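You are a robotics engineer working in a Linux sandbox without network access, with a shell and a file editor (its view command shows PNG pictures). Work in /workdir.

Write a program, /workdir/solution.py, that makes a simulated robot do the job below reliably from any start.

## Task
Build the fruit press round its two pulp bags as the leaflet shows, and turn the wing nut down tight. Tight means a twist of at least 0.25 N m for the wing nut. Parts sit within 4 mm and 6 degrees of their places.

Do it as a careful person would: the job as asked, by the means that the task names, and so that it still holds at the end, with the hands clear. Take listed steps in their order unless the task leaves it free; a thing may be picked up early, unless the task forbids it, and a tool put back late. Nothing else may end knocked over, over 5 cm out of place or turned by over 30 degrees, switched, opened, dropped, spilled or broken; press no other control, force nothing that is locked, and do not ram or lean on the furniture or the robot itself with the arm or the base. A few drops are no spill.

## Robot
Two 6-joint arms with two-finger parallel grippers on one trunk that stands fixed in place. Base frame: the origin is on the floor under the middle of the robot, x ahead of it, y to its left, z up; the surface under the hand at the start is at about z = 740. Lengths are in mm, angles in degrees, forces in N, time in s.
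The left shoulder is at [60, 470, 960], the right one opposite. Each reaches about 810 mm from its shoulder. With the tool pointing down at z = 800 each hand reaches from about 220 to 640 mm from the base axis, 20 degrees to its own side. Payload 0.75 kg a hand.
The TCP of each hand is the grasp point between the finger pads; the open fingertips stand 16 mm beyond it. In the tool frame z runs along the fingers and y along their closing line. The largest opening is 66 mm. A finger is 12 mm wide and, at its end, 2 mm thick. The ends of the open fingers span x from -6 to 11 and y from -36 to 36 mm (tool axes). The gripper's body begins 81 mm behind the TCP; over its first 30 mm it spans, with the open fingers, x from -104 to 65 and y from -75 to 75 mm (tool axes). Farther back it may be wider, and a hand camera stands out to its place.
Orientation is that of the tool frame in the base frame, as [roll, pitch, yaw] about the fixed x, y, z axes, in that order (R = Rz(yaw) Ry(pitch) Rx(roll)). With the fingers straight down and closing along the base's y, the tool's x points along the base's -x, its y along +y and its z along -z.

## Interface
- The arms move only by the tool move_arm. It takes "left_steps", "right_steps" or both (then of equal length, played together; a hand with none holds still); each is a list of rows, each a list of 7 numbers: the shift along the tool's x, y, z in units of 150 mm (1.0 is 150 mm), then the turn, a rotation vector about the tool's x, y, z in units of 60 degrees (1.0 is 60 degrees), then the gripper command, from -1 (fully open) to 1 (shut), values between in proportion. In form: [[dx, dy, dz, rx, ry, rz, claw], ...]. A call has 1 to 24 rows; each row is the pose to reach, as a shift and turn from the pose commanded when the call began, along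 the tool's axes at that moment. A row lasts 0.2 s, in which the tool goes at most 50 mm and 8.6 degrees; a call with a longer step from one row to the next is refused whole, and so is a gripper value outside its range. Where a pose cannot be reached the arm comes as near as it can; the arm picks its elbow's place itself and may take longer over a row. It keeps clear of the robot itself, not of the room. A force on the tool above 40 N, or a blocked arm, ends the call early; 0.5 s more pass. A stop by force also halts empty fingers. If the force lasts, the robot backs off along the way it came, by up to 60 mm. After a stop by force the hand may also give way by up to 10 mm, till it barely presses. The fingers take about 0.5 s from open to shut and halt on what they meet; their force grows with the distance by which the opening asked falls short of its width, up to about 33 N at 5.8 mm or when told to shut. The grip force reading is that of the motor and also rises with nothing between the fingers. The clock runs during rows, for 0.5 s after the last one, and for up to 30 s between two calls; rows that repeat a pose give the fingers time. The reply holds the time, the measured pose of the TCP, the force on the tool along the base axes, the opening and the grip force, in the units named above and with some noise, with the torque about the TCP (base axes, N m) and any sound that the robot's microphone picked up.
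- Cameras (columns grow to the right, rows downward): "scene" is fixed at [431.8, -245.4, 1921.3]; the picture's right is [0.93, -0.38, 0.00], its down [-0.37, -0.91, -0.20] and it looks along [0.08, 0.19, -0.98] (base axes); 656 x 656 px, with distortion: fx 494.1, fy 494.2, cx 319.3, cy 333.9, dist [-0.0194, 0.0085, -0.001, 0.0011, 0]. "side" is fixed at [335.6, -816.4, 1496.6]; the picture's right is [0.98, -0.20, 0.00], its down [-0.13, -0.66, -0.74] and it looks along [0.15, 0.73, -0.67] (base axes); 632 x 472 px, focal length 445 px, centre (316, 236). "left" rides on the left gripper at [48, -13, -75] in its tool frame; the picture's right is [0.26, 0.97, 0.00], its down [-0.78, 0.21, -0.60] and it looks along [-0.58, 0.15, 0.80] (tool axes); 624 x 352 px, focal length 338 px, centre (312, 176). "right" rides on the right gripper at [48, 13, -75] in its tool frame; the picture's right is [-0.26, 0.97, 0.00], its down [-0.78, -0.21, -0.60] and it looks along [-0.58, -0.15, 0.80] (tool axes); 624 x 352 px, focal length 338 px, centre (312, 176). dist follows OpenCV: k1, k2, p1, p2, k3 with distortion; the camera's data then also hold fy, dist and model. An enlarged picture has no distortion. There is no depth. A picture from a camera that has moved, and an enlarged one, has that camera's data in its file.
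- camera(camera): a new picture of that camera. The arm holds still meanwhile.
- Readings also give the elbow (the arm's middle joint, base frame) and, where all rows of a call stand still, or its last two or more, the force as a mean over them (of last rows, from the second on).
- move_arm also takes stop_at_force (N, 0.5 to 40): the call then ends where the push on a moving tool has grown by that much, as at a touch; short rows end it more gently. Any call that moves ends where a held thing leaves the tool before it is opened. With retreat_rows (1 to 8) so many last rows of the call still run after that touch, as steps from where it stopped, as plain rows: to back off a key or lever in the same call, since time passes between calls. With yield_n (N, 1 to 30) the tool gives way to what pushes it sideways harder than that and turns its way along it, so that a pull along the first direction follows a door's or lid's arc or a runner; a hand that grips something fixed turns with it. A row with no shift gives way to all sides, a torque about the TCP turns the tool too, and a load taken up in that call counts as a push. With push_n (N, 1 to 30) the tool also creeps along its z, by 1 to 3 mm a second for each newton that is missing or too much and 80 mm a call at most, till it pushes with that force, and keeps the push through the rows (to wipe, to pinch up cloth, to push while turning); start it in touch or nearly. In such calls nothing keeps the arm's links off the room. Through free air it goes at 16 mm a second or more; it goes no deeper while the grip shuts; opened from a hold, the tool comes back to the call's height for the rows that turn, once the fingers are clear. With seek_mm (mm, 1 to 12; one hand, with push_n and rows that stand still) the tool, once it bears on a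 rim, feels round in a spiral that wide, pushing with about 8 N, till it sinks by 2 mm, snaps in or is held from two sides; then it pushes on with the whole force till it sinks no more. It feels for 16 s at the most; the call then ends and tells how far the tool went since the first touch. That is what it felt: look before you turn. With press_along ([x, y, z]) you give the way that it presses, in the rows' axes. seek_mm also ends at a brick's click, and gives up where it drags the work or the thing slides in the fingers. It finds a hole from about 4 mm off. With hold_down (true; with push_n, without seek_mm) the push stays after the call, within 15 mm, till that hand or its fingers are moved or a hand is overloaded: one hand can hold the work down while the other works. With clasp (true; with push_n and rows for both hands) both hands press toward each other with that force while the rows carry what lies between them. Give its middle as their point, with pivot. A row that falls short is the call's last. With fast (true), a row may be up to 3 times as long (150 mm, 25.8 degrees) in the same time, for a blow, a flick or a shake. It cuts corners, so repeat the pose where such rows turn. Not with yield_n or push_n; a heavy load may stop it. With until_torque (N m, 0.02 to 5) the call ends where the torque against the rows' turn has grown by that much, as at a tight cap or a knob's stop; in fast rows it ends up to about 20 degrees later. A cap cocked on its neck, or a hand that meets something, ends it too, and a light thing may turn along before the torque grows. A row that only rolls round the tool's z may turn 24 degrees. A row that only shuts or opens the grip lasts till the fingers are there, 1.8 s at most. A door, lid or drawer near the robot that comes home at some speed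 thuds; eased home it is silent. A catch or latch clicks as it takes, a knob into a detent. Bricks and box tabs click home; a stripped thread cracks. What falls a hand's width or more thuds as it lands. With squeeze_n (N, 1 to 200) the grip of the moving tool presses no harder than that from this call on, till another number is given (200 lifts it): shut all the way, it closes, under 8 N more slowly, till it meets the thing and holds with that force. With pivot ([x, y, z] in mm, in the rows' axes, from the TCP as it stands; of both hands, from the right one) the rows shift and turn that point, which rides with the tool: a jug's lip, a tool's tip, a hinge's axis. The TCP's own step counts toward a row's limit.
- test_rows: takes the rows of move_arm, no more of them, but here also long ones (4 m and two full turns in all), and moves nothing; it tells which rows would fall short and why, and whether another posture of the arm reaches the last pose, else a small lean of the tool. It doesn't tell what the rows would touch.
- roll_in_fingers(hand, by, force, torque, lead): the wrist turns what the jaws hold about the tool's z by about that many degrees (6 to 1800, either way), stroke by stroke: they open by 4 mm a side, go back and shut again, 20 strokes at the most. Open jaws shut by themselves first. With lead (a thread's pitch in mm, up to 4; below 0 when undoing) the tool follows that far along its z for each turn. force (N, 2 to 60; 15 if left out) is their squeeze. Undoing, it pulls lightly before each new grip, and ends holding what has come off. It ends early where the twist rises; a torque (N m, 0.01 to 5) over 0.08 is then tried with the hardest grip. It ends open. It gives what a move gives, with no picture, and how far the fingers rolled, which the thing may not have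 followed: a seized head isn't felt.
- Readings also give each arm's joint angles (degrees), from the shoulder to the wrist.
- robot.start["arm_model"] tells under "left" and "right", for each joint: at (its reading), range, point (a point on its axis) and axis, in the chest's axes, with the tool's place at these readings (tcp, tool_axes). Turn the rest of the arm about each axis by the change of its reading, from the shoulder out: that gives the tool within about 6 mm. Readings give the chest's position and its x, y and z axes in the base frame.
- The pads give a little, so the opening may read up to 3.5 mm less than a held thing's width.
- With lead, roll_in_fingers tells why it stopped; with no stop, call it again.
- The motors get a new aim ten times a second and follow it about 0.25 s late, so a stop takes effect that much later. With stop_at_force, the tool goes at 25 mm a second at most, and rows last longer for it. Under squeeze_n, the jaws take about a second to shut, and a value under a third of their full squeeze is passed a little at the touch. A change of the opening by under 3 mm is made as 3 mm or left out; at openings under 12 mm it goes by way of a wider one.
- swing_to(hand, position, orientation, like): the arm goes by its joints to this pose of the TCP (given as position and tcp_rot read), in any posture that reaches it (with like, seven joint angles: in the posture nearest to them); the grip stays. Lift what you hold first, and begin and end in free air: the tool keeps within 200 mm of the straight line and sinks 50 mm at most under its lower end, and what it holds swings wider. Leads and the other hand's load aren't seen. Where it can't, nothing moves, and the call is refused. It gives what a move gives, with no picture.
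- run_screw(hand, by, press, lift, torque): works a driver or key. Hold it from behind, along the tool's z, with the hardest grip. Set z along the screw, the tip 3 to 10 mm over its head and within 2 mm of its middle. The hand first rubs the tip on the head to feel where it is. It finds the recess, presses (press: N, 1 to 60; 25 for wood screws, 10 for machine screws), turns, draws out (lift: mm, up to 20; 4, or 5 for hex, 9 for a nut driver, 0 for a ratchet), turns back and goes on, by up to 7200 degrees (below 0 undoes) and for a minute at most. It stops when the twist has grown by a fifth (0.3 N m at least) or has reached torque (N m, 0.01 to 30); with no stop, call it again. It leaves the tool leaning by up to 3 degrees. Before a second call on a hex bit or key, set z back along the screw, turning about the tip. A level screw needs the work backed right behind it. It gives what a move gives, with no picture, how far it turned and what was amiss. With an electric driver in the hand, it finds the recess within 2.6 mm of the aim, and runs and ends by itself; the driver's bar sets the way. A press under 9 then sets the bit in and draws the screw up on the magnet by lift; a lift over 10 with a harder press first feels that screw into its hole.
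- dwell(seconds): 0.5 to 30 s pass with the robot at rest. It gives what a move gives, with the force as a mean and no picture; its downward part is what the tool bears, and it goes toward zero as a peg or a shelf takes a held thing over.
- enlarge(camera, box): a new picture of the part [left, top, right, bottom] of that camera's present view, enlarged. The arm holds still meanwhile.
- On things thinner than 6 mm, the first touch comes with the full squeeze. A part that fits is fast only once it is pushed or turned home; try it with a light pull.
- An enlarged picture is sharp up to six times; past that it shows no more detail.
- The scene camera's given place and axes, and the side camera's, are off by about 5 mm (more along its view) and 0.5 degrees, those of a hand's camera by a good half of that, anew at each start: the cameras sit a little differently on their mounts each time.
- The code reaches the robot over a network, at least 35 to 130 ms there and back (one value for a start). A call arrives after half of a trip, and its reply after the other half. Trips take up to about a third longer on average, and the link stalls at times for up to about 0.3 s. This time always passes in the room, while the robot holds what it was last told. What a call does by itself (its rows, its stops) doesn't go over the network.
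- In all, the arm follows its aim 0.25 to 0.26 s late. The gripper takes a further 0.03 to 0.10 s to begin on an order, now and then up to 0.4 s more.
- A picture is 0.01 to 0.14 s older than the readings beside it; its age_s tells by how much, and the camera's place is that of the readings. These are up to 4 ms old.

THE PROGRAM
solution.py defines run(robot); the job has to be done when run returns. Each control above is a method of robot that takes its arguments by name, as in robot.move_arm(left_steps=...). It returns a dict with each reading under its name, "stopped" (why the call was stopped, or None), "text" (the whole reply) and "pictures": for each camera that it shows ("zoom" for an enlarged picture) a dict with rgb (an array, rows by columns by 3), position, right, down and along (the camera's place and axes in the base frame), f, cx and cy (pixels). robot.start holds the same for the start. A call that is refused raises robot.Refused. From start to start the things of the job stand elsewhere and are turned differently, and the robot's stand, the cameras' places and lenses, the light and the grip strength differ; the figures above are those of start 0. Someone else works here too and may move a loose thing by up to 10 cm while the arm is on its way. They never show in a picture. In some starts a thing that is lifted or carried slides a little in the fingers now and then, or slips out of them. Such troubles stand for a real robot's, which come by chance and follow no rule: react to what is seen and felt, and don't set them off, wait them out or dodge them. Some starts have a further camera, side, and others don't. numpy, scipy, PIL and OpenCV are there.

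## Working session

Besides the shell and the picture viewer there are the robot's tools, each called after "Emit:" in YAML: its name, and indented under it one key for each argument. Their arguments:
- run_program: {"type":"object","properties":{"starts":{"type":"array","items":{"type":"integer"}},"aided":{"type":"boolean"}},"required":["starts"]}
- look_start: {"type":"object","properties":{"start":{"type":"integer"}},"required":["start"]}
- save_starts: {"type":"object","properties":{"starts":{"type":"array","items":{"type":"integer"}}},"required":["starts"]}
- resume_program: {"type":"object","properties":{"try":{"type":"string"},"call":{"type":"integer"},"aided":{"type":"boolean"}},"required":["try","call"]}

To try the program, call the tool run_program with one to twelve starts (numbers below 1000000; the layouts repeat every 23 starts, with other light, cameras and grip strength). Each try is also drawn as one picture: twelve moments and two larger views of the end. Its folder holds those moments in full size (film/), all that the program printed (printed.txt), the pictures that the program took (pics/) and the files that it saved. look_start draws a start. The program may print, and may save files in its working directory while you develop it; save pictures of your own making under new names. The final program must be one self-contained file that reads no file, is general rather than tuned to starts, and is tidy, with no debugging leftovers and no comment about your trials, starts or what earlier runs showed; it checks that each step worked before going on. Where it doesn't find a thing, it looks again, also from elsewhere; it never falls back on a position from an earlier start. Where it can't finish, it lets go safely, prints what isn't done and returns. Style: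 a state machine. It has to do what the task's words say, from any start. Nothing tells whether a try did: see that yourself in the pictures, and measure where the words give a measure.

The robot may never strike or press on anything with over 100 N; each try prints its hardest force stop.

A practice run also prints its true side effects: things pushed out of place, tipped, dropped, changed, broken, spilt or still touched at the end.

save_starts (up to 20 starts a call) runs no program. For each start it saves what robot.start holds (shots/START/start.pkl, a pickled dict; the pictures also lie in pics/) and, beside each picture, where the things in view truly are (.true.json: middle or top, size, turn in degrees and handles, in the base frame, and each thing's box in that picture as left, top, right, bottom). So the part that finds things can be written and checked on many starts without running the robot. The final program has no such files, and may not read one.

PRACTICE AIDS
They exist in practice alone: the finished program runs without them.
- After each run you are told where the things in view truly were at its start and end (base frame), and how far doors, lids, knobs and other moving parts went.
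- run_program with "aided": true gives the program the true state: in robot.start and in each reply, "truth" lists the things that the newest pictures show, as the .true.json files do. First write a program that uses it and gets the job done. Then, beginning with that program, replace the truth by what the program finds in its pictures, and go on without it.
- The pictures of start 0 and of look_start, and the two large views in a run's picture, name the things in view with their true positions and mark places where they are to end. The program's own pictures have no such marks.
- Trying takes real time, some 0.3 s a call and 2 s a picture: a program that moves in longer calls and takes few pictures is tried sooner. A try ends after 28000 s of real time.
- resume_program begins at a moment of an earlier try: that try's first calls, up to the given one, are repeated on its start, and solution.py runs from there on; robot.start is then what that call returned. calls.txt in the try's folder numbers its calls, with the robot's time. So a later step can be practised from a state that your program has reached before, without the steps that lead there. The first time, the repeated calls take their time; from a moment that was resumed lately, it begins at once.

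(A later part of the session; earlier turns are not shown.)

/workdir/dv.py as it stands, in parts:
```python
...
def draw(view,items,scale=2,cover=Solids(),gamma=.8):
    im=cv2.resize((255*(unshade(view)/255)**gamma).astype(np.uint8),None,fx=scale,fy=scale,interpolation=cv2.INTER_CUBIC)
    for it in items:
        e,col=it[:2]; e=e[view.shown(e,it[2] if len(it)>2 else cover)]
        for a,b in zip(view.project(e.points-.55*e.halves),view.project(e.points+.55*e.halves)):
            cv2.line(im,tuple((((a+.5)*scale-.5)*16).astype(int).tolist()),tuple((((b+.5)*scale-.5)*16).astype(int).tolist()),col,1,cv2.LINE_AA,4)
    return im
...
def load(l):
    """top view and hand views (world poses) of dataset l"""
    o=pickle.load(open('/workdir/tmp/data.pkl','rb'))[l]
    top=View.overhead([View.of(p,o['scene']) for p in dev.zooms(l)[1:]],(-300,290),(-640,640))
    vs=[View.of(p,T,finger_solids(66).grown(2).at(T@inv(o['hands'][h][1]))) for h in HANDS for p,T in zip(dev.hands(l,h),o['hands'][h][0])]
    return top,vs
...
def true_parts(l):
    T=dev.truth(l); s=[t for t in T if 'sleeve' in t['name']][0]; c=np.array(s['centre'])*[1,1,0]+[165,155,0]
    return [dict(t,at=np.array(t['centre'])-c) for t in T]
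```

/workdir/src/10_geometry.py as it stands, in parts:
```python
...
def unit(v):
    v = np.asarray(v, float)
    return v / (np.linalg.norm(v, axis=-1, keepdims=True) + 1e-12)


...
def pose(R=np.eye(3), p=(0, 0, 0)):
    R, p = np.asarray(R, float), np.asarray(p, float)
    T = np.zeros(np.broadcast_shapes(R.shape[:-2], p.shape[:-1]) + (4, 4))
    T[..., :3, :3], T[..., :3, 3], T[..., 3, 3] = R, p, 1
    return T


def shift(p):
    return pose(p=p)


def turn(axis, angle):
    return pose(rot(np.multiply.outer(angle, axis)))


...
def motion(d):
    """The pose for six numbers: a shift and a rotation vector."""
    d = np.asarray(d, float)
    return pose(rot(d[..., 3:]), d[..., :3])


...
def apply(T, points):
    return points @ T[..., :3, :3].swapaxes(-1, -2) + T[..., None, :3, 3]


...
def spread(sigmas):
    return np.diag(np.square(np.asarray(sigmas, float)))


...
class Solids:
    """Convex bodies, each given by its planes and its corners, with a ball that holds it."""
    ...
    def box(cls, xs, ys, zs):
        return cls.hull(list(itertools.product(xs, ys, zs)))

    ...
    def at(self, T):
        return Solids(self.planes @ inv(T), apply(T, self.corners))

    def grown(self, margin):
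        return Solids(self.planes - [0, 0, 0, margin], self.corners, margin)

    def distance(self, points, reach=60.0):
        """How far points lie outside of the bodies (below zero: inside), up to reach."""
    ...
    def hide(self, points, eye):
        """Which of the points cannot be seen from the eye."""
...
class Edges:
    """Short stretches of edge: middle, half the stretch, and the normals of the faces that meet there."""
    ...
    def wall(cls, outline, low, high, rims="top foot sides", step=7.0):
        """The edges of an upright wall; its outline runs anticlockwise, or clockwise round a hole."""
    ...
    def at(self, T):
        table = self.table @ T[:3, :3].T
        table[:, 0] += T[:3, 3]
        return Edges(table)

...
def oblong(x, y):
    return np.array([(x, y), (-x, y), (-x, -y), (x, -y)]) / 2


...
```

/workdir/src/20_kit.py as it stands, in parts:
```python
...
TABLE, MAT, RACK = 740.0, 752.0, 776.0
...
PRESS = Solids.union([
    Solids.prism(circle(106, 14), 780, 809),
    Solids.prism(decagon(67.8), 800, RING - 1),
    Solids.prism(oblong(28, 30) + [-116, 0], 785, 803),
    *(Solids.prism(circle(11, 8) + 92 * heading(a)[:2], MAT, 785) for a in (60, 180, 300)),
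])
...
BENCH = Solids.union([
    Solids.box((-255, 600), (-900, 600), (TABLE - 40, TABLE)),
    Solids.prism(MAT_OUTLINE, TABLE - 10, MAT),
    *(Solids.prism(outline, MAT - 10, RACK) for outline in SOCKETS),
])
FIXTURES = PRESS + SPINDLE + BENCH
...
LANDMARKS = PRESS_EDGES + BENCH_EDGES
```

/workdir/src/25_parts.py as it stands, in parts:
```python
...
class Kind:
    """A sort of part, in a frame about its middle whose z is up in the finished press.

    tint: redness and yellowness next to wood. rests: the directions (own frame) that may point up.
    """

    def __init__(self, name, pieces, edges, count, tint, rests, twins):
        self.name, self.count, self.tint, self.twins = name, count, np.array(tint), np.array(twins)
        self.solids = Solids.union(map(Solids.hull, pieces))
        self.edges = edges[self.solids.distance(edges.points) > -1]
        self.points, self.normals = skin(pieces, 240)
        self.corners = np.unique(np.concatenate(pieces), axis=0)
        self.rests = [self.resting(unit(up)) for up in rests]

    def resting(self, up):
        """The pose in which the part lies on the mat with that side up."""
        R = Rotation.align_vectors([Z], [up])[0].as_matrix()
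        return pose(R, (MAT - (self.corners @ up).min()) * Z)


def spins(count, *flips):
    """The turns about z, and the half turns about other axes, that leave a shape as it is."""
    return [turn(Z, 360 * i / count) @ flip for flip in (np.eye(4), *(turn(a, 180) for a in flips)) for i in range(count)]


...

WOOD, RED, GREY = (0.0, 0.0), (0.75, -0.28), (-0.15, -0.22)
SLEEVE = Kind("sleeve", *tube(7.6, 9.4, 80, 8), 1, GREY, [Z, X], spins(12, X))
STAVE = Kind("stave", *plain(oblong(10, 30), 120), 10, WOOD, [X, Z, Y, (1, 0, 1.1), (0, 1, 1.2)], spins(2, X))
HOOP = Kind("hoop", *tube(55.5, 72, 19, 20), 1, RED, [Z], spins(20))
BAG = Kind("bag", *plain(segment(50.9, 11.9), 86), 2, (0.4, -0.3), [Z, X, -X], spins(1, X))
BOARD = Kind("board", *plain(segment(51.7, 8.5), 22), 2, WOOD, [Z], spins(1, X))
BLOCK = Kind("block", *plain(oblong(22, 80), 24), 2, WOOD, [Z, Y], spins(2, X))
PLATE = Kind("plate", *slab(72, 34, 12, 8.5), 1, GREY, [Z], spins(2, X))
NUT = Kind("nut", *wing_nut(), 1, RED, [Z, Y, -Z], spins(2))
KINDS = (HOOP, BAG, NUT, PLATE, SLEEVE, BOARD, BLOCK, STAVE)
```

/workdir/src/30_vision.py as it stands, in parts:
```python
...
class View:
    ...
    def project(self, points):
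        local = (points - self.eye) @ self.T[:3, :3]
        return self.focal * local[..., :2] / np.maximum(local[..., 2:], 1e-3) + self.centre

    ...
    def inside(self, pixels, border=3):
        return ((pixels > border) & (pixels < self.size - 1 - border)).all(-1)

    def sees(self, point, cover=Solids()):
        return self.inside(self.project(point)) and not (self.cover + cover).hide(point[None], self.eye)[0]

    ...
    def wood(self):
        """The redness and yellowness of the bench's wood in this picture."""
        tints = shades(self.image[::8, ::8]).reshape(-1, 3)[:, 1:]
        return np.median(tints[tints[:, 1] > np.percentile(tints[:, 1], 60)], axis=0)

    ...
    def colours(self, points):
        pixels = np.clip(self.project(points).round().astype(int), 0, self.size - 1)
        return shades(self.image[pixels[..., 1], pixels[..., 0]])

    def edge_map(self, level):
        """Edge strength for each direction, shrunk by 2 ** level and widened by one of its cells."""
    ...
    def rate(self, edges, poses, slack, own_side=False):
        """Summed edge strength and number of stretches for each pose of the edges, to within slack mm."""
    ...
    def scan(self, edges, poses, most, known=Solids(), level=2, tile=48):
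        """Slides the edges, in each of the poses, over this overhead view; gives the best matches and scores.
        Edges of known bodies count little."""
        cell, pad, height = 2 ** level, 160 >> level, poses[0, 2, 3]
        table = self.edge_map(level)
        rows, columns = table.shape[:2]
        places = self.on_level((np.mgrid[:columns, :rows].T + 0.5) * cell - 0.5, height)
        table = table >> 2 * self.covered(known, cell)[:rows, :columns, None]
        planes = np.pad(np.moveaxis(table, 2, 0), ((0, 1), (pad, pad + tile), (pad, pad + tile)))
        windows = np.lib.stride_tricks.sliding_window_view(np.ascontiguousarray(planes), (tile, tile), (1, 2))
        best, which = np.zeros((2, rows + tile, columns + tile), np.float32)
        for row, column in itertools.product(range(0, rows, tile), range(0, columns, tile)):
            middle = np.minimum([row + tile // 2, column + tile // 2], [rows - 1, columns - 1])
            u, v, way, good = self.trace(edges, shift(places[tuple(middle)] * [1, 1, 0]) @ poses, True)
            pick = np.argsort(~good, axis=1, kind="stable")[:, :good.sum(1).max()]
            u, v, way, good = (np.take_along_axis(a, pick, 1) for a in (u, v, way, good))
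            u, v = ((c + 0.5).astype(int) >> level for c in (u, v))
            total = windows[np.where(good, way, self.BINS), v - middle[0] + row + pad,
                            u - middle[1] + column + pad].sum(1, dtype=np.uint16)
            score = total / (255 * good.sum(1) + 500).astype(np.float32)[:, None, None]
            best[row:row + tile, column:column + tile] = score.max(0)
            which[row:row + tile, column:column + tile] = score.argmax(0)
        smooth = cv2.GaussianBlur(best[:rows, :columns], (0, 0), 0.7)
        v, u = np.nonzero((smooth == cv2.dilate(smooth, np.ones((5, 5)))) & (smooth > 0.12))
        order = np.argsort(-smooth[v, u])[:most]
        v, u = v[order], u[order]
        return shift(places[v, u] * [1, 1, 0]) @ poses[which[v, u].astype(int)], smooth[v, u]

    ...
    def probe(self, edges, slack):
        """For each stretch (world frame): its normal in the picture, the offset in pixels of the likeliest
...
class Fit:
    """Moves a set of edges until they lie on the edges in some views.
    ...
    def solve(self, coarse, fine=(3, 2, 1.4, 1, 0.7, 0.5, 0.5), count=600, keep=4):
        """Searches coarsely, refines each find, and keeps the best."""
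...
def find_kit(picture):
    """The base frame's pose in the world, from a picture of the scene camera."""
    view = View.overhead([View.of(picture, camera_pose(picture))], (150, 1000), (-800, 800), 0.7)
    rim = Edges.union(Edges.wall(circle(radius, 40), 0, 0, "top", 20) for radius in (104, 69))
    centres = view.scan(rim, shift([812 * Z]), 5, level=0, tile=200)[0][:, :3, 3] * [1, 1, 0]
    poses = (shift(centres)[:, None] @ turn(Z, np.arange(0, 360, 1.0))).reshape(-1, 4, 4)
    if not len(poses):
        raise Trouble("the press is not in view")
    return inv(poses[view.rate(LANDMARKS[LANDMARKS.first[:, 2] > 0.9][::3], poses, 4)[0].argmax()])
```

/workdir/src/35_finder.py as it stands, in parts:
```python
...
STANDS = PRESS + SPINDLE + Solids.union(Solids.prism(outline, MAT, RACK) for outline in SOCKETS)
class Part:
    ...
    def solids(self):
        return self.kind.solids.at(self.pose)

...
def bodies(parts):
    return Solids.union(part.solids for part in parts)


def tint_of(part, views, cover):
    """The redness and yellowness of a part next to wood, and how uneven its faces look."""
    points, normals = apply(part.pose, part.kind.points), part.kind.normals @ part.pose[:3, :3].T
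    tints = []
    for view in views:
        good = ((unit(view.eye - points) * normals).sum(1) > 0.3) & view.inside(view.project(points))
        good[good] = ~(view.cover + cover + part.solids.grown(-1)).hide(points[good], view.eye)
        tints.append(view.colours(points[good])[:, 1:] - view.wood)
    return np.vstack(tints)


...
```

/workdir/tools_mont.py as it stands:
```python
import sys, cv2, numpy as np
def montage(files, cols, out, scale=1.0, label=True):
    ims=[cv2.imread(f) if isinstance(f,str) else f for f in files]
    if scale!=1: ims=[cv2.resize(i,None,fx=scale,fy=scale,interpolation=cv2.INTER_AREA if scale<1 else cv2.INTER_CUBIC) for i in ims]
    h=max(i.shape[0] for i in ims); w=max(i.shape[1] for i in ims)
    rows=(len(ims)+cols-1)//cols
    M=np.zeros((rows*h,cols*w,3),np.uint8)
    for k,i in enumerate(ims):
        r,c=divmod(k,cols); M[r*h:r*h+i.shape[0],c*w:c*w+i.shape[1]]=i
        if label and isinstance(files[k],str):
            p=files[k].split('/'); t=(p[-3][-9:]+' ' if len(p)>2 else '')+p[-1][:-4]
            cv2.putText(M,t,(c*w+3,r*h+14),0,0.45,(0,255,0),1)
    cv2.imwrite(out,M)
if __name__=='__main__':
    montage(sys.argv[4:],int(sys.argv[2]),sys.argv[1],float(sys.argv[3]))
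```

View /workdir/tmp/a.png

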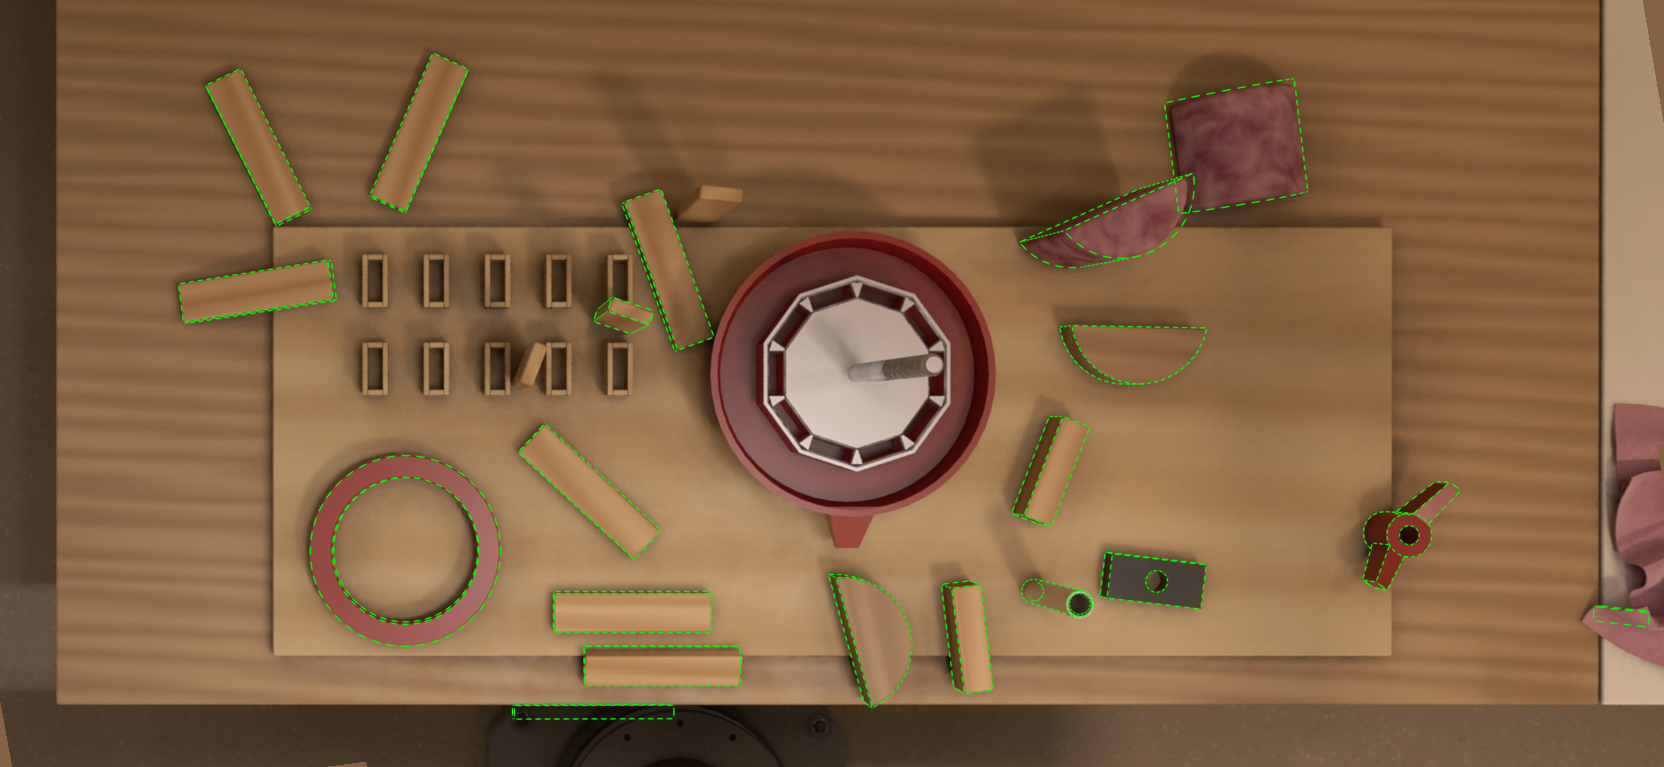

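```bash
cd /workdir && python - <<'E'
p='src/25_parts.py'; s=open(p).read()
s=s.replace("WOOD, RED, GREY = (0.0, 0.0), (0.75, -0.28), (-0.15, -0.22)","""WOOD, RED, PULP = ((-0.2, -0.11), (0.25, 1)), ((0.28, -1), (2, 0.1)), ((0.03, -1), (0.6, -0.15))
IRON, MIRROR = ((-1, -1), (0.0, -0.11)), ((-1, -1), (0.15, 1))""")
s=s.replace("80, 8), 1, GREY","80, 8), 1, MIRROR").replace("(0.4, -0.3)","PULP").replace("8.5), 1, GREY","8.5), 1, IRON")
s=s.replace("tint: redness and yellowness next to wood.","tint: least and most redness and yellowness next to wood.")
open(p,'w').write(s)
p='src/20_kit.py'; s=open(p).read()
s=s.replace("Solids.box((-255, 600), (-900, 600),","Solids.box((-255, 600), (-590, 590),")
open(p,'w').write(s)
p='src/35_finder.py'; s=open(p).read()
s=s[:s.index("def tint_of")]+'''def tinted(part, views, cover):
    """The share of a part's faces that show its colour."""
    points, normals = apply(part.pose, part.kind.points), part.kind.normals @ part.pose[:3, :3].T
    cover, matches = cover + part.solids.grown(-1), [[False]]
    for view in views:
        good = ((unit(view.eye - points) * normals).sum(1) > 0.3) & view.inside(view.project(points))
        good[good] = ~(view.cover + cover).hide(points[good], view.eye)
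        matches.append(part.kind.matches(view, points[good]))
    return np.concatenate(matches).mean()


def on_bench(points):
    return (points[..., 0] > -262) & (points[..., 0] < 300) & (np.abs(points[..., 1]) < 590)


def guesses(kind, top, views, known, most):
    """Likely poses of a kind of part with their scores, the best first."""
    random = np.random.default_rng(0)
    turns = turn(Z, np.arange(0, 360 if len(kind.twins) == 2 else 180, 7.5))[:1 if kind is HOOP else None]
    edges = kind.edges[random.permutation(len(kind.edges))[:70]]
    results = []
    for rest in kind.rests:
        upright = rest[2, 3] > MAT + 55
        found = top.scan(kind.edges, turns @ rest, most * 4 if upright else most, Solids() if upright else known,
                         *((1, 64) if upright else (2, 48)))[0]
        for T in found[on_bench(found[:, :3, 3])]:
            if kind.matches(top, apply(T, kind.points[::6] * 0.6)).mean() < 0.25:
                continue
            ray = (top.eye - T[:3, 3]) / (top.eye - T[:3, 3])[2]
            change = random.normal(size=(60, 6)) * ([2, 2, 0, 1, 1, 9] if upright else [1.5, 1.5, 0, 6, 6, 3])
            change *= random.random((60, 6)) < 0.45
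            change[:, :3] += np.outer(np.resize([0, -12] if upright else [0, -12, 0, -6, 10, -12, 0, 24, 5, 16], 60), ray)
            trials = shift(T[:3, 3]) @ motion(change) @ pose(T[:3, :3])
            rated = [view.rate(edges, trials, 3, True) for view in views if view.sees(T[:3, 3], known)]
            support, count = np.sum([top.rate(edges, trials, 3, True), *rated], axis=0)
            score = support / (count + 15)
            results.append((score.max(), trials[score.argmax()]))
    return sorted(results, key=lambda result: -result[0])


def fit_part(kind, T, views, cover, sigmas=(3, 3, 4, 7, 7, 4), coarse=(4, 3, 2)):
    views = [view for view in views if view.inside(view.project(T[:3, 3]), -60)]
    return Fit(kind.edges, T, views, shift(T[:3, 3]), spread(sigmas), cover, kind.solids).solve(coarse, count=200, keep=2)


def sunk(part, solids, depth=3):
    """The share of a part that lies inside other bodies."""
    return (solids.distance(part.points, 0) < -depth).mean()


def find_parts(wanted, top, views, known=Solids()):
    """Looks for so many parts of each kind on the bench."""
    parts = []
    for kind in KINDS:
        missing = wanted.get(kind, 0)
        if not missing:
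            continue
        others = known + bodies(parts)
        fitted, failures = [], 0
        for score, T in guesses(kind, top, views, STANDS + others, 10 + 3 * missing):
            taken = bodies(part for part in fitted if part.quality > 0.6)
            if sunk(Part(kind, T), FIXTURES + others + taken.grown(2)) > 0.25:
                continue
            fit = fit_part(kind, T, [top] + views, STANDS + others + taken)
            part = Part(kind, fit.pose, fit.support / (fit.count + 15))
            if (part.quality > 0.42 and sunk(part, FIXTURES + others) < 0.06
                    and tinted(part, [top] + views, STANDS + others) > 0.6):
                fitted.append(part)
            failures += part.quality < 0.58 or part not in fitted
            if failures > 2 + missing or (len(taken.planes) >= missing * len(kind.solids.planes) and failures):
                break
        chosen = []
        for part in sorted(fitted, key=lambda part: -part.quality):
            if len(chosen) < missing and sunk(part, bodies(chosen).grown(1.5)) < 0.12:
                chosen.append(part)
        parts += chosen
    return parts
'''
open(p,'w').write(s)
p='src/25_parts.py'; s=open(p).read()
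s=s.replace('''        return pose(R, (MAT - (self.corners @ up).min()) * Z)
''','''        return pose(R, (MAT - (self.corners @ up).min()) * Z)

    def matches(self, view, points):
        """Which of the points show this kind's colour in a view."""
        tints = view.colours(points)[:, 1:] - view.wood
        return ((tints > self.tint[0]) & (tints < self.tint[1])).all(1)
''')
open(p,'w').write(s)
E
cat > tmp/t18.py <<'E'
from dv import *
import sys
def one(l):
    top,vs=load(l); tp=true_parts(l); t=time.process_time()
    parts=find_parts({k:k.count for k in KINDS},top,vs); out=f'{l} {time.process_time()-t:.0f}s '
    for k in KINDS:
        ps=[p for p in parts if p.kind is k]; ts=[t_ for t_ in tp if k.name in t_['name']]
        out+=f' {k.name[:3]}'
        for p in ps:
            d=min([np.linalg.norm(t_['at']-p.middle) for t_ in ts]+[99])
            if k is not STAVE or d>3.5 or p.quality<.55: out+=f' {p.quality*100:.0f}'+(f'(d{d:.0f})' if d>3.5 and (len(ts)==k.count or d<20) else '')
        for t_ in ts:
            if min([np.linalg.norm(t_['at']-p.middle) for p in ps]+[99])>8: out+=f" MISS{t_['at'].round().astype(int).tolist()}t{t_['tilt']}".replace(', ',',')
        if len(ps)<k.count: out+=f' n={len(ps)}'
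    cv2.imwrite(f'tmp/f{l}.png',cv2.rotate(draw(top,[(p.kind.edges.at(p.pose),(0,255,0),p.solids.grown(-1)) for p in parts],1),cv2.ROTATE_90_COUNTERCLOCKWISE))
    pickle.dump([(p.kind.name,p.pose,p.quality) for p in parts],open(f'tmp/parts{l}.pkl','wb'))
    return out
from multiprocessing import Pool
for o in Pool(2).imap(one,list(map(int,sys.argv[1:])) or range(23)): print(o)
E
time ./py tmp/t18.py
```

```text
0 6s  hoo MISS[-158,234,761]t0 n=0 bag 48(d4) MISS[106,-192,795]t0 n=1 nut 57 pla 76 sle 59 boa 59 43 MISS[-212,-384,763]t0 blo 68 60 sta
1 7s  hoo MISS[-126,204,761]t0 n=0 bag 53 MISS[-30,-476,760]t90 n=1 nut 69 pla 82 sle 64 boa 72 62 blo 67 50 MISS[124,-294,762]t15 sta 53(d70) 52(d65) 51(d71) 47(d41) 46(d43) MISS[63,501,745]t90 MISS[67,353,802]t41 MISS[111,296,757]t90 MISS[15,401,757]t90 MISS[-74,399,757]t90
2 6s  hoo MISS[-133,228,761]t0 n=0 bag 55 MISS[128,-255,793]t15 n=1 nut 69 pla 76 sle 63 boa 72 69 blo 72 64 sta 56(d40) MISS[105,418,757]t90 MISS[-90,398,757]t90
3 7s  hoo MISS[-173,225,761]t0 n=0 bag 53(d4) 49 nut 71 pla 76 sle 68 boa 75 64 blo 70 43 MISS[125,-320,762]t15 sta 52(d99) 50(d99) 47(d51) 46(d99) MISS[39,184,781]t90 MISS[-93,353,757]t90 MISS[15,512,745]t90 MISS[-58,458,753]t98
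4 6s  hoo MISS[-132,328,761]t0 n=0 bag 64 44 nut 71 pla 81 sle 65 boa 69 68 blo 71 66 sta 59(d18) 52(d99) 42(d73) MISS[-224,131,752]t90 MISS[5,237,812]t0 MISS[-88,188,757]t90
5 6s  hoo MISS[-125,250,761]t0 n=0 bag 54 54(d4) nut 68 pla 62 sle 68 boa MISS[-10,-195,763]t0 n=0 blo 68 61 sta 48(d24) 44(d99) MISS[10,217,781]t90 MISS[86,428,758]t80 MISS[-45,135,757]t90 n=9
6 6s  hoo MISS[-125,250,761]t0 n=0 bag 49 MISS[75,-195,795]t0 n=1 nut 69 pla 78 sle 66 boa 68 62 blo 67 63 sta 49(d99) MISS[-7,200,812]t4
7 8s  hoo MISS[-127,278,761]t0 n=0 bag 56(d4) 51 nut 66 pla 72 sle 65 boa 68 61 blo 73 69 sta 52(d6) 49(d99) MISS[5,304,812]t0
8 8s  hoo MISS[-125,250,761]t0 n=0 bag 60 48(d25) MISS[132,-314,792]t13 nut n=0 pla 73 sle 65 boa 63 61 blo 71 58 sta 47(d99) 45(d99) MISS[67,181,781]t90 MISS[69,354,801]t39 MISS[105,367,757]t90 MISS[8,512,755]t90 n=8
9 7s  hoo MISS[-125,250,761]t0 n=0 bag 58 MISS[152,-136,763]t90 n=1 nut 64 pla 73 sle 64 boa 69 59 blo 71 61 sta 54 54 50(d99) 50(d30) MISS[78,513,745]t90 MISS[1,136,757]t90
10 7s  hoo MISS[-170,247,761]t0 n=0 bag 53(d5) MISS[33,-493,760]t90 n=1 nut n=0 pla 78 sle 70 boa 76 65 blo 73 67 sta 54(d99) 53(d99) MISS[163,173,752]t96 MISS[123,438,752]t90
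11 7s  hoo MISS[-125,250,761]t0 n=0 bag 61(d5) 45 nut n=0 pla 67 sle 63 boa 58 57 blo 68 64 sta 55 46(d82) MISS[138,350,765]t109 MISS[38,376,767]t90 MISS[107,403,759]t95 n=9
12 6s  hoo MISS[-170,321,761]t0 n=0 bag 56 53 nut 72 pla 79 sle 63 boa 70 67 blo 66 63 sta 54 52 43(d35) MISS[-187,107,757]t90 MISS[9,183,781]t90 n=9
13 10s  hoo MISS[-125,250,761]t0 n=0 bag 56 54 nut n=0 pla 73 sle 64 boa 68 MISS[-160,-442,759]t24 n=1 blo 72 68 sta 56(d39) 55 48(d30) MISS[-127,371,757]t90 MISS[93,362,800]t50 MISS[18,176,781]t90 n=9
14 8s  hoo MISS[-183,316,761]t0 n=0 bag 58 52 nut 71 pla 77 sle 67 boa 74 52 blo 74 73 sta 63(d6) 56(d7)
15 7s  hoo MISS[-176,242,761]t0 n=0 bag 60 52 nut 68 pla 80 sle 70 boa 73 71 blo 73 67 sta 59(d44) 54(d10) 51(d63) 50(d91) 49(d79) MISS[10,352,781]t90 MISS[-44,250,757]t90 MISS[131,180,751]t90 MISS[-70,360,757]t90 MISS[-8,511,745]t90
16 7s  hoo MISS[-164,229,761]t0 n=0 bag 59 48 nut n=0 pla 75 sle 52(d80) MISS[-165,-155,792]t0 boa 70 65 blo 70 45 sta 50(d99) 45(d99) MISS[-43,145,757]t90 MISS[64,383,757]t90
17 6s  hoo MISS[-125,250,761]t0 n=0 bag 50 MISS[127,-173,793]t15 n=1 nut 74 pla 75 sle 71 boa 70 63 blo 77 67 sta 55(d99) 53(d18) MISS[121,226,754]t90 MISS[124,388,800]t0
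18 9s  hoo MISS[-125,250,761]t0 n=0 bag 51 50(d4) nut 66 pla 66 sle 61 boa 71 69 blo 67 64 sta 57(d12) 52 44(d99) 43(d99) MISS[102,139,757]t90 MISS[-4,322,767]t90 MISS[16,396,757]t90
19 7s  hoo MISS[-155,254,761]t0 n=0 bag 53(d5) MISS[104,-213,795]t0 n=1 nut n=0 pla 68 sle 60 boa 69 46 blo 70 70 sta 63(d11) MISS[1,439,800]t0 MISS[55,278,812]t0
20 6s  hoo MISS[-125,250,761]t0 n=0 bag 56 MISS[73,-354,795]t0 n=1 nut n=0 pla 79 sle 65 boa 64 62 blo 70 64 sta 52(d22) 46(d75) MISS[-66,413,757]t90 MISS[5,509,755]t90
21 5s  hoo MISS[-136,286,761]t0 n=0 bag 56 46(d4) nut 69 pla 82 sle 66 boa 73 63 blo 72 72 sta 59(d40) 52(d36) 48(d40) 47(d99) MISS[200,345,745]t90 MISS[31,474,752]t97 MISS[80,445,754]t98 MISS[-53,411,757]t90
22 6s  hoo MISS[-150,315,761]t0 n=0 bag 54 49 nut n=0 pla 76 sle 65 boa 66 65 blo 71 57 sta 52(d99) 51(d99) 51(d49) 50(d50) 50(d77) MISS[-24,397,757]t90 MISS[-2,355,802]t41 MISS[31,130,757]t90 MISS[125,366,752]t90 MISS[9,195,767]t90
real	1m34.754s
user	2m58.165s
sys	0m1.469s
```

```bash
cd /workdir && cat > tmp/t19.py <<'E'
from dv import *
import sys
l=int(sys.argv[1]); top,vs=load(l); tp=[t for t in true_parts(l) if t['name']=='stave']
parts=[Part([k for k in KINDS if k.name==n][0],T,q) for n,T,q in pickle.load(open(f'tmp/parts{l}.pkl','rb'))]
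known=STANDS+bodies(p for p in parts if p.kind is not STAVE)
for level,step in ((2,7.5),(1,7.5),(1,4)):
    t=time.process_time();P,S=top.scan(STAVE.edges,turn(Z,np.arange(0,180,step))@STAVE.rests[0],200,known,level,48)
    m=''
    for t_ in tp:
        d=np.linalg.norm(top.project(P[:,:3,3])-top.project(t_['at']),axis=1)/1.3; m+=f' {d.argmin()}({d.min():.0f},{S[d.argmin()]:.2f})' if d.min()<15 else ' -'
    print(level,step,round(time.process_time()-t,2),S[[0,10,20,30]],m)
G=guesses(STAVE,top,vs,known,40)
print(' '.join(f"{s:.2f}/{min(np.linalg.norm(t['at']-T[:3,3]) for t in tp):.0f}" for s,T in G[:40]))
e=top.edge_map(1).max(2); a=cv2.resize(e,None,fx=2,fy=2)
cv2.imwrite('tmp/a.png',np.vstack([cv2.imread(f'tmp/f{l}.png')[:,:1000],cv2.cvtColor(cv2.rotate(top.maps['thin'].max(2),cv2.ROTATE_90_COUNTERCLOCKWISE),cv2.COLOR_GRAY2BGR)[:,:1000]]))
E
./py tmp/t19.py 21; ./py tmp/t19.py 15
```

```text
2 7.5 0.27 [0.66 0.55 0.49 0.46]  2(0,0.64) 3(3,0.64) 5(1,0.63) 0(2,0.66) 7(2,0.62) 1(3,0.65) 6(3,0.63) 8(1,0.60) 9(2,0.60) 4(3,0.64)
1 7.5 0.3 [0.65 0.52 0.47 0.44]  6(1,0.56) 2(1,0.61) 10(1,0.52) 1(1,0.62) 4(1,0.59) 0(2,0.65) 8(2,0.55) 7(1,0.55) 5(1,0.57) 3(1,0.60)
1 4 0.47 [0.64 0.52 0.45 0.44]  7(1,0.60) 3(1,0.63) 6(1,0.61) 4(1,0.63) 2(1,0.64) 1(2,0.64) 0(1,0.64) 9(1,0.55) 8(1,0.58) 5(1,0.63)
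0.62/3 0.60/2 0.60/3 0.59/2 0.59/3 0.57/12 0.54/2 0.53/8 0.52/1 0.47/10 0.47/188 0.47/72 0.47/72 0.46/45 0.46/69 0.45/16 0.45/38 0.44/209 0.44/40 0.44/44 0.43/39 0.43/58 0.42/47 0.42/19 0.41/43 0.41/178 0.41/100 0.40/61 0.40/201 0.40/28 0.40/196 0.40/121 0.39/43 0.39/207 0.39/207 0.38/79 0.38/57 0.38/77 0.38/102 0.38/74
2 7.5 0.14 [0.66 0.5  0.47 0.46]  11(3,0.50) 2(2,0.62) 0(0,0.66) 7(2,0.54) 4(2,0.61) 5(4,0.55) 6(1,0.55) 3(3,0.61) 1(2,0.66) 178(5,0.30)
1 7.5 0.21 [0.65 0.47 0.44 0.43]  7(1,0.52) 3(1,0.63) 1(1,0.64) 6(1,0.54) 2(1,0.64) 34(1,0.42) 18(2,0.44) 5(2,0.55) 0(1,0.65) -
1 4 0.33 [0.64 0.47 0.44 0.42]  8(1,0.52) 3(1,0.59) 2(1,0.62) 5(1,0.54) 0(1,0.64) 17(1,0.45) 10(1,0.47) 4(1,0.56) 1(1,0.64) -
0.62/2 0.61/2 0.60/2 0.58/2 0.58/5 0.56/3 0.53/1 0.47/20 0.47/46 0.45/43 0.44/65 0.44/33 0.44/475 0.44/24 0.44/12 0.44/17 0.43/56 0.43/91 0.43/26 0.42/82 0.42/55 0.42/503 0.42/499 0.42/42 0.42/79 0.41/44 0.41/33 0.41/28 0.41/64 0.41/52 0.41/41 0.40/42 0.40/52 0.40/30 0.40/74 0.40/81 0.39/81 0.39/81 0.39/32 0.39/6
```

View /workdir/tmp/a.png

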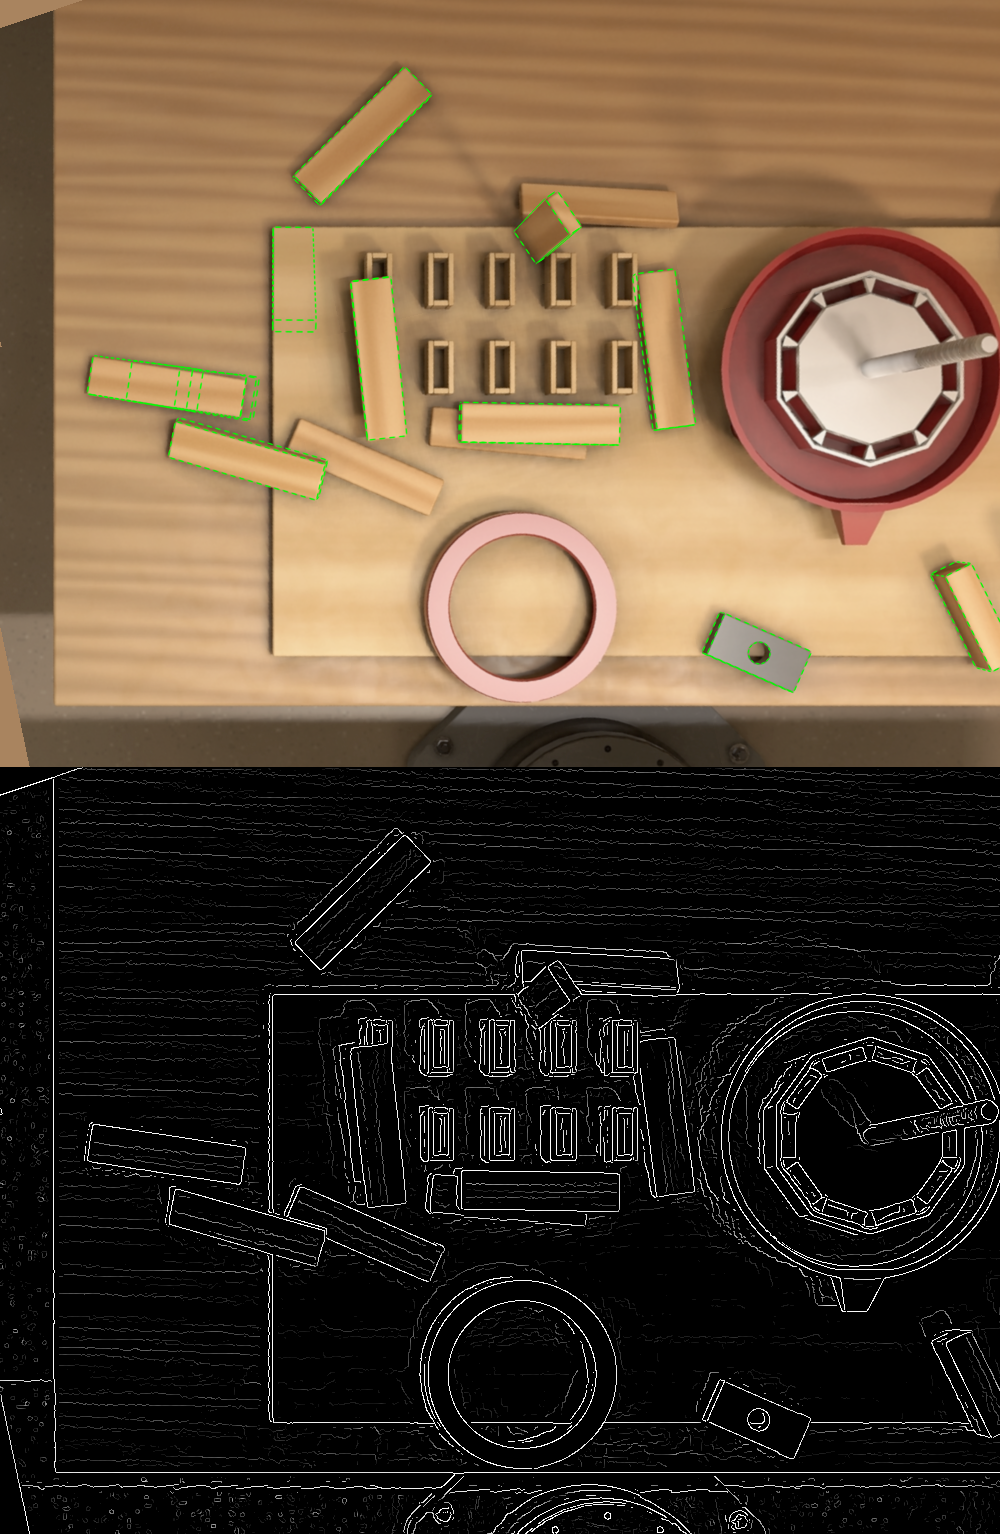

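```bash
cd /workdir && python - <<'E'
p='src/25_parts.py'; s=open(p).read()
s=s.replace("""WOOD, RED, PULP = ((-0.2, -0.11), (0.25, 1)), ((0.28, -1), (2, 0.1)), ((0.03, -1), (0.6, -0.15))
IRON, MIRROR = ((-1, -1), (0.0, -0.11)), ((-1, -1), (0.15, 1))""","""WOOD, MIRROR = [(-0.25, 0.25, -0.14, 1)], [(-1, 0.2, -1, 1)]
RED, PULP, IRON = [(0.28, 2, -1, 1), (-0.2, 2, -1, -0.14)], [(-0.08, 0.7, -1, -0.14)], [(-1, 0.0, -1, -0.11)]""")
s=s.replace("tint: least and most redness and yellowness next to wood.","tint: ranges of redness and yellowness next to wood.")
s=s.replace("""        tints = view.colours(points)[:, 1:] - view.wood
        return ((tints > self.tint[0]) & (tints < self.tint[1])).all(1)""","""        tints = view.colours(points)[:, None, 1:] - view.wood
        return ((tints > self.tint[:, ::2]) & (tints < self.tint[:, 1::2])).all(2).any(1)""")
open(p,'w').write(s)
p='src/35_finder.py'; s=open(p).read()
s=s[:s.index("def tinted")]+'''def on_bench(points):
    return (points[..., 0] > -262) & (points[..., 0] < 300) & (np.abs(points[..., 1]) < 590)


def fit_part(kind, T, views, cover, sigmas=(3, 3, 3, 5, 5, 4), coarse=(4, 3, 2)):
    views = [view for view in views if view.inside(view.project(T[:3, 3]), -60)]
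    return Fit(kind.edges, T, views, shift(T[:3, 3]), spread(sigmas), cover, kind.solids).solve(coarse, count=200, keep=2)


def tinted(part, views, cover):
    """The share of a part's faces that show its colour."""
    points, normals = apply(part.pose, part.kind.points), part.kind.normals @ part.pose[:3, :3].T
    cover, matches = cover + part.solids.grown(-1), [[False]]
    for view in views:
        good = ((unit(view.eye - points) * normals).sum(1) > 0.3) & view.inside(view.project(points))
        good[good] = ~(view.cover + cover).hide(points[good], view.eye)
        matches.append(part.kind.matches(view, points[good]))
    return np.concatenate(matches).mean()


class Finder:
    """Explains the edges in an overhead view and some close views by parts, one after the other."""
    SURE, LIKELY = 0.57, 0.44

    def __init__(self, top, views, parts):
        self.top, self.views, self.parts = top, [top, *views], []
        self.solids = Solids()
        self.claimed = [np.zeros(view.size[::-1], np.uint8) for view in self.views]
        self.claim(LANDMARKS + TABLE_EDGES)
        for part in parts:
            self.accept(part)

    def claim(self, edges):
        for view, mask in zip(self.views, self.claimed):
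            shown = edges[view.shown(edges, (STANDS + self.solids).grown(-1))]
            ends = view.project(shown.points[:, None] + shown.halves[:, None] * [[1], [-1]])
            cv2.polylines(mask, ends.round().astype(np.int32), False, 1, 3)

    def accept(self, part):
        self.parts.append(part)
        self.solids += part.solids
        self.claim(part.kind.edges.at(part.pose))

    def oddness(self, kind, poses):
        """By how many mm a part would sink into the bench, or float over what it might lie on."""
        points = apply(poses, kind.outline)
        gap = BENCH.distance(points, 30).min(-1)
        return np.maximum(-gap - 1, 0) + 0.5 * np.maximum(np.minimum(gap, self.solids.distance(points, 30).min(-1)) - 1, 0)

    def guesses(self, kind, most):
        """Likely poses of a kind of part, the best first."""
        top, known, random = self.top, STANDS + self.solids, np.random.default_rng(0)
        turns = turn(Z, np.arange(0, 360 if len(kind.twins) == 2 else 180, 7.5))[:1 if kind is HOOP else None]
        edges = kind.edges[random.permutation(len(kind.edges))[:70]]
        results = []
        for order, rest in enumerate(kind.rests):
            if rest[2, 3] > MAT + 55:
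                found = top.scan(kind.edges, turns @ rest, 4 * most, level=1, tile=64)
                scatter, heights = [2, 2, 0, 1, 1, 9], [0, -12]
            else:
                found = top.scan(kind.edges, turns @ rest, most, known)
                scatter, heights = [1.5, 1.5, 0, 7, 7, 3], [0, -12, 0, -5, 10, -12, -3, 24, 5, 16]
            for T in found[on_bench(found[:, :3, 3])]:
                if kind.matches(top, apply(T, kind.points[::6])).mean() < 0.3:
                    continue
                ray = (top.eye - T[:3, 3]) / (top.eye - T[:3, 3])[2]
                change = random.normal(size=(80, 6)) * scatter * (random.random((80, 6)) < 0.45)
                change[:10] = 0
                change[:, :3] += np.outer(np.resize(heights, 80), ray)
                trials = shift(T[:3, 3]) @ motion(change) @ pose(T[:3, :3])
                views = [view for view in self.views if view is top or view.sees(T[:3, 3], PRESS)]
                support, count = np.sum([view.rate(edges, trials, 3, True) for view in views], axis=0)
                score = support / (count + 15) - 0.012 * self.oddness(kind, trials) - 0.01 * order
                results.append((score.max(), trials[score.argmax()]))
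        return [T for _, T in sorted(results, key=lambda result: -result[0])]

    def judge(self, part):
        """How well a part explains edges that nothing else does; zero if it cannot be there."""
        cover = STANDS + self.solids
        if (FIXTURES + self.solids).distance(part.points, 0).clip(-6, -2).mean() < -2.25:
            return 0.0
        if tinted(part, self.views, cover) < 0.55:
            return 0.0
        edges, support, count = part.kind.edges.at(part.pose), 0.0, 15.0
        for view, mask in zip(self.views, self.claimed):
            shown = edges[view.shown(edges, cover + part.solids.grown(-0.8))]
            if len(shown):
                u, v = view.project(shown.points).round().astype(int).T
                weight = 1 - 0.9 * mask[v, u]
                support, count = support + weight @ view.probe(shown, 0.7)[2], count + weight.sum()
        return support / count - 0.01 * self.oddness(part.kind, part.pose)

    def find(self, kind, wanted):
        """Up to so many more parts of a kind."""
        before, doubtful = len(self.parts), []
        for T in self.guesses(kind, 12 + 3 * wanted):
            if len(self.parts) - before == wanted or len(doubtful) > 4 + wanted:
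                break
            hidden = self.solids.grown(3).hide(apply(T, kind.points[::4]), self.top.eye).mean()
            if hidden > 0.75 or (FIXTURES.distance(apply(T, kind.points), 0) < -4).mean() > 0.3:
                continue
            part = Part(kind, fit_part(kind, T, self.views, STANDS + self.solids).pose)
            part.quality = self.judge(part)
            (self.accept if part.quality > self.SURE else doubtful.append)(part)
        while doubtful and len(self.parts) - before < wanted:
            for part in doubtful:
                part.quality = self.judge(part)
            doubtful = sorted((part for part in doubtful if part.quality > self.LIKELY), key=lambda part: part.quality)
            if doubtful:
                self.accept(doubtful.pop())
        return self.parts[before:]
'''
open(p,'w').write(s)
p='src/25_parts.py'; s=open(p).read()
s=s.replace("        self.rests = [","        self.outline = np.vstack([self.corners, self.edges.points[::max(1, len(self.edges) // 44)]])\n        self.rests = [")
open(p,'w').write(s)
p='src/20_kit.py'; s=open(p).read()
s+='TABLE_EDGES = Edges.wall(oblong(900, 1180) + [195, 0], 0, TABLE, "top", 30)\n'
open(p,'w').write(s)
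p='src/30_vision.py'; s=open(p).read()
s=s.replace("poses[which[v, u].astype(int)], smooth[v, u]","poses[which[v, u].astype(int)]").replace("level=0, tile=200)[0][","level=0, tile=200)[").replace("gives the best matches and scores.","gives the best matches.")
open(p,'w').write(s)
p='tmp/t18.py'; s=open(p).read()
s=s.replace("parts=find_parts({k:k.count for k in KINDS},top,vs);","F=Finder(top,vs,[]); [F.find(k,k.count) for k in KINDS]; parts=F.parts;")
s=s.replace("""out+=f' {k.name[:3]}'""","""out+=' '+k.name[:2]""")
open(p,'w').write(s)
E
time ./py tmp/t18.py
```

```text
0 7s  ho 64 ba 45(d4) MISS[106,-192,795]t0 n=1 nu 54 pl 76 sl 60 bo 59 56 bl 67 62 st 50
1 6s  ho 70 ba 52 MISS[-30,-476,760]t90 n=1 nu 67 pl 81 sl 63 bo 62 72 bl 67 66 st 56(d7) MISS[111,296,757]t90 n=9
2 6s  ho 67 ba 56 MISS[128,-255,793]t15 n=1 nu 67 pl 76 sl 62 bo 69 72 bl 64 72 st 61(d14) MISS[105,418,757]t90 MISS[65,348,801]t38 n=9
3 6s  ho 67 ba 52(d4) 49(d4) nu 70 pl 76 sl 67 bo 75 63 bl 70 67 st MISS[39,184,781]t90 n=9
4 7s  ho 69 ba 65 50(d4) nu 68 pl 80 sl 66 bo 68 69 bl 71 66 st 49(d99) MISS[-224,131,752]t90
5 6s  ho 64 ba 54 52(d4) nu 67 pl 63 sl 67 bo 69 65 bl 58 68 st MISS[10,217,781]t90 MISS[-45,135,757]t90 n=8
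6 8s  ho 63 ba 49 MISS[75,-195,795]t0 n=1 nu 66 pl 78 sl 63 bo 62 68 bl 62 67 st MISS[-7,200,812]t4 n=9
7 7s  ho 66 ba 53 53(d5) nu 66 pl 71 sl 66 bo 68 61 bl 69 73 st 52(d6) 51 MISS[5,304,812]t0 n=9
8 6s  ho 64 ba 58 56 nu 68 pl 74 sl 65 bo 63 61 bl 70 58 st 64(d4) 60(d22) 55(d12) 53(d52) MISS[67,181,781]t90 MISS[69,354,801]t39 MISS[105,367,757]t90 MISS[-68,378,757]t90 MISS[111,451,745]t90 n=8
9 6s  ho 60 ba 57 MISS[152,-136,763]t90 n=1 nu 59 pl 72 sl 65 bo 69 56 bl 59 71 st 54 53 MISS[1,136,757]t90 n=9
10 7s  ho 66 ba 52(d5) 47(d10) MISS[33,-493,760]t90 nu 70 pl 78 sl 68 bo 75 65 bl 73 67 st 50 MISS[163,173,752]t96 n=9
11 6s  ho 67 ba 60(d5) 45 nu 46 pl 66 sl 62 bo 57 MISS[-4,-444,760]t29 n=1 bl 67 64 st 55 52 MISS[138,350,765]t109 MISS[38,376,767]t90 n=8
12 6s  ho 62 ba 55 54(d4) nu 70 pl 79 sl 63 bo 70 67 bl 66 62 st 55 MISS[9,183,781]t90 n=9
13 7s  ho 56 ba 53 52 nu 64 pl 72 sl 64 bo 68 MISS[-160,-442,759]t24 n=1 bl 71 68 st 53 48(d46) 44(d50) MISS[-127,371,757]t90 MISS[93,362,800]t50
14 6s  ho 64 ba 59 49 nu 69 pl 77 sl 68 bo 74 66 bl 73 73 st 63(d5) 53 MISS[134,348,745]t90 n=9
15 6s  ho 62 ba 58 51 nu 66 pl 78 sl 69 bo 70 72 bl 72 68 st 59(d45) 54(d53) 52 MISS[131,180,751]t90 MISS[-8,511,745]t90
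16 6s  ho 67 ba 54(d5) 49 nu 67 pl 74 sl 60 bo 69 66 bl 67 70 st MISS[-43,145,757]t90 MISS[64,383,757]t90 n=8
17 6s  ho 63 ba 48 MISS[127,-173,793]t15 n=1 nu 72 pl 74 sl 72 bo 62 70 bl 67 77 st MISS[121,226,754]t90 n=9
18 6s  ho 67 ba 53(d4) 49(d5) nu 66 pl 75 sl 60 bo 69 71 bl 67 65 st 47 MISS[-4,322,767]t90 n=9
19 6s  ho 65 ba 46(d5) 45(d4) nu 67 pl 69 sl 59 bo 65 69 bl 71 69 st 60(d11) 55 MISS[1,439,800]t0
20 9s  ho 65 ba 55 51 nu n=0 pl 79 sl 64 bo 62 64 bl 71 64 st 55 53 47 MISS[-66,413,757]t90 n=9
21 5s  ho 68 ba 54 48 nu 67 pl 82 sl 64 bo 73 63 bl 71 72 st
22 6s  ho 60 ba 53 49 nu 63 pl 76 sl 65 bo 66 65 bl 71 56 st 53 MISS[-2,355,802]t41 MISS[31,130,757]t90 MISS[125,366,752]t90 MISS[9,195,767]t90 n=6
real	1m27.150s
user	2m45.271s
sys	0m0.863s
```

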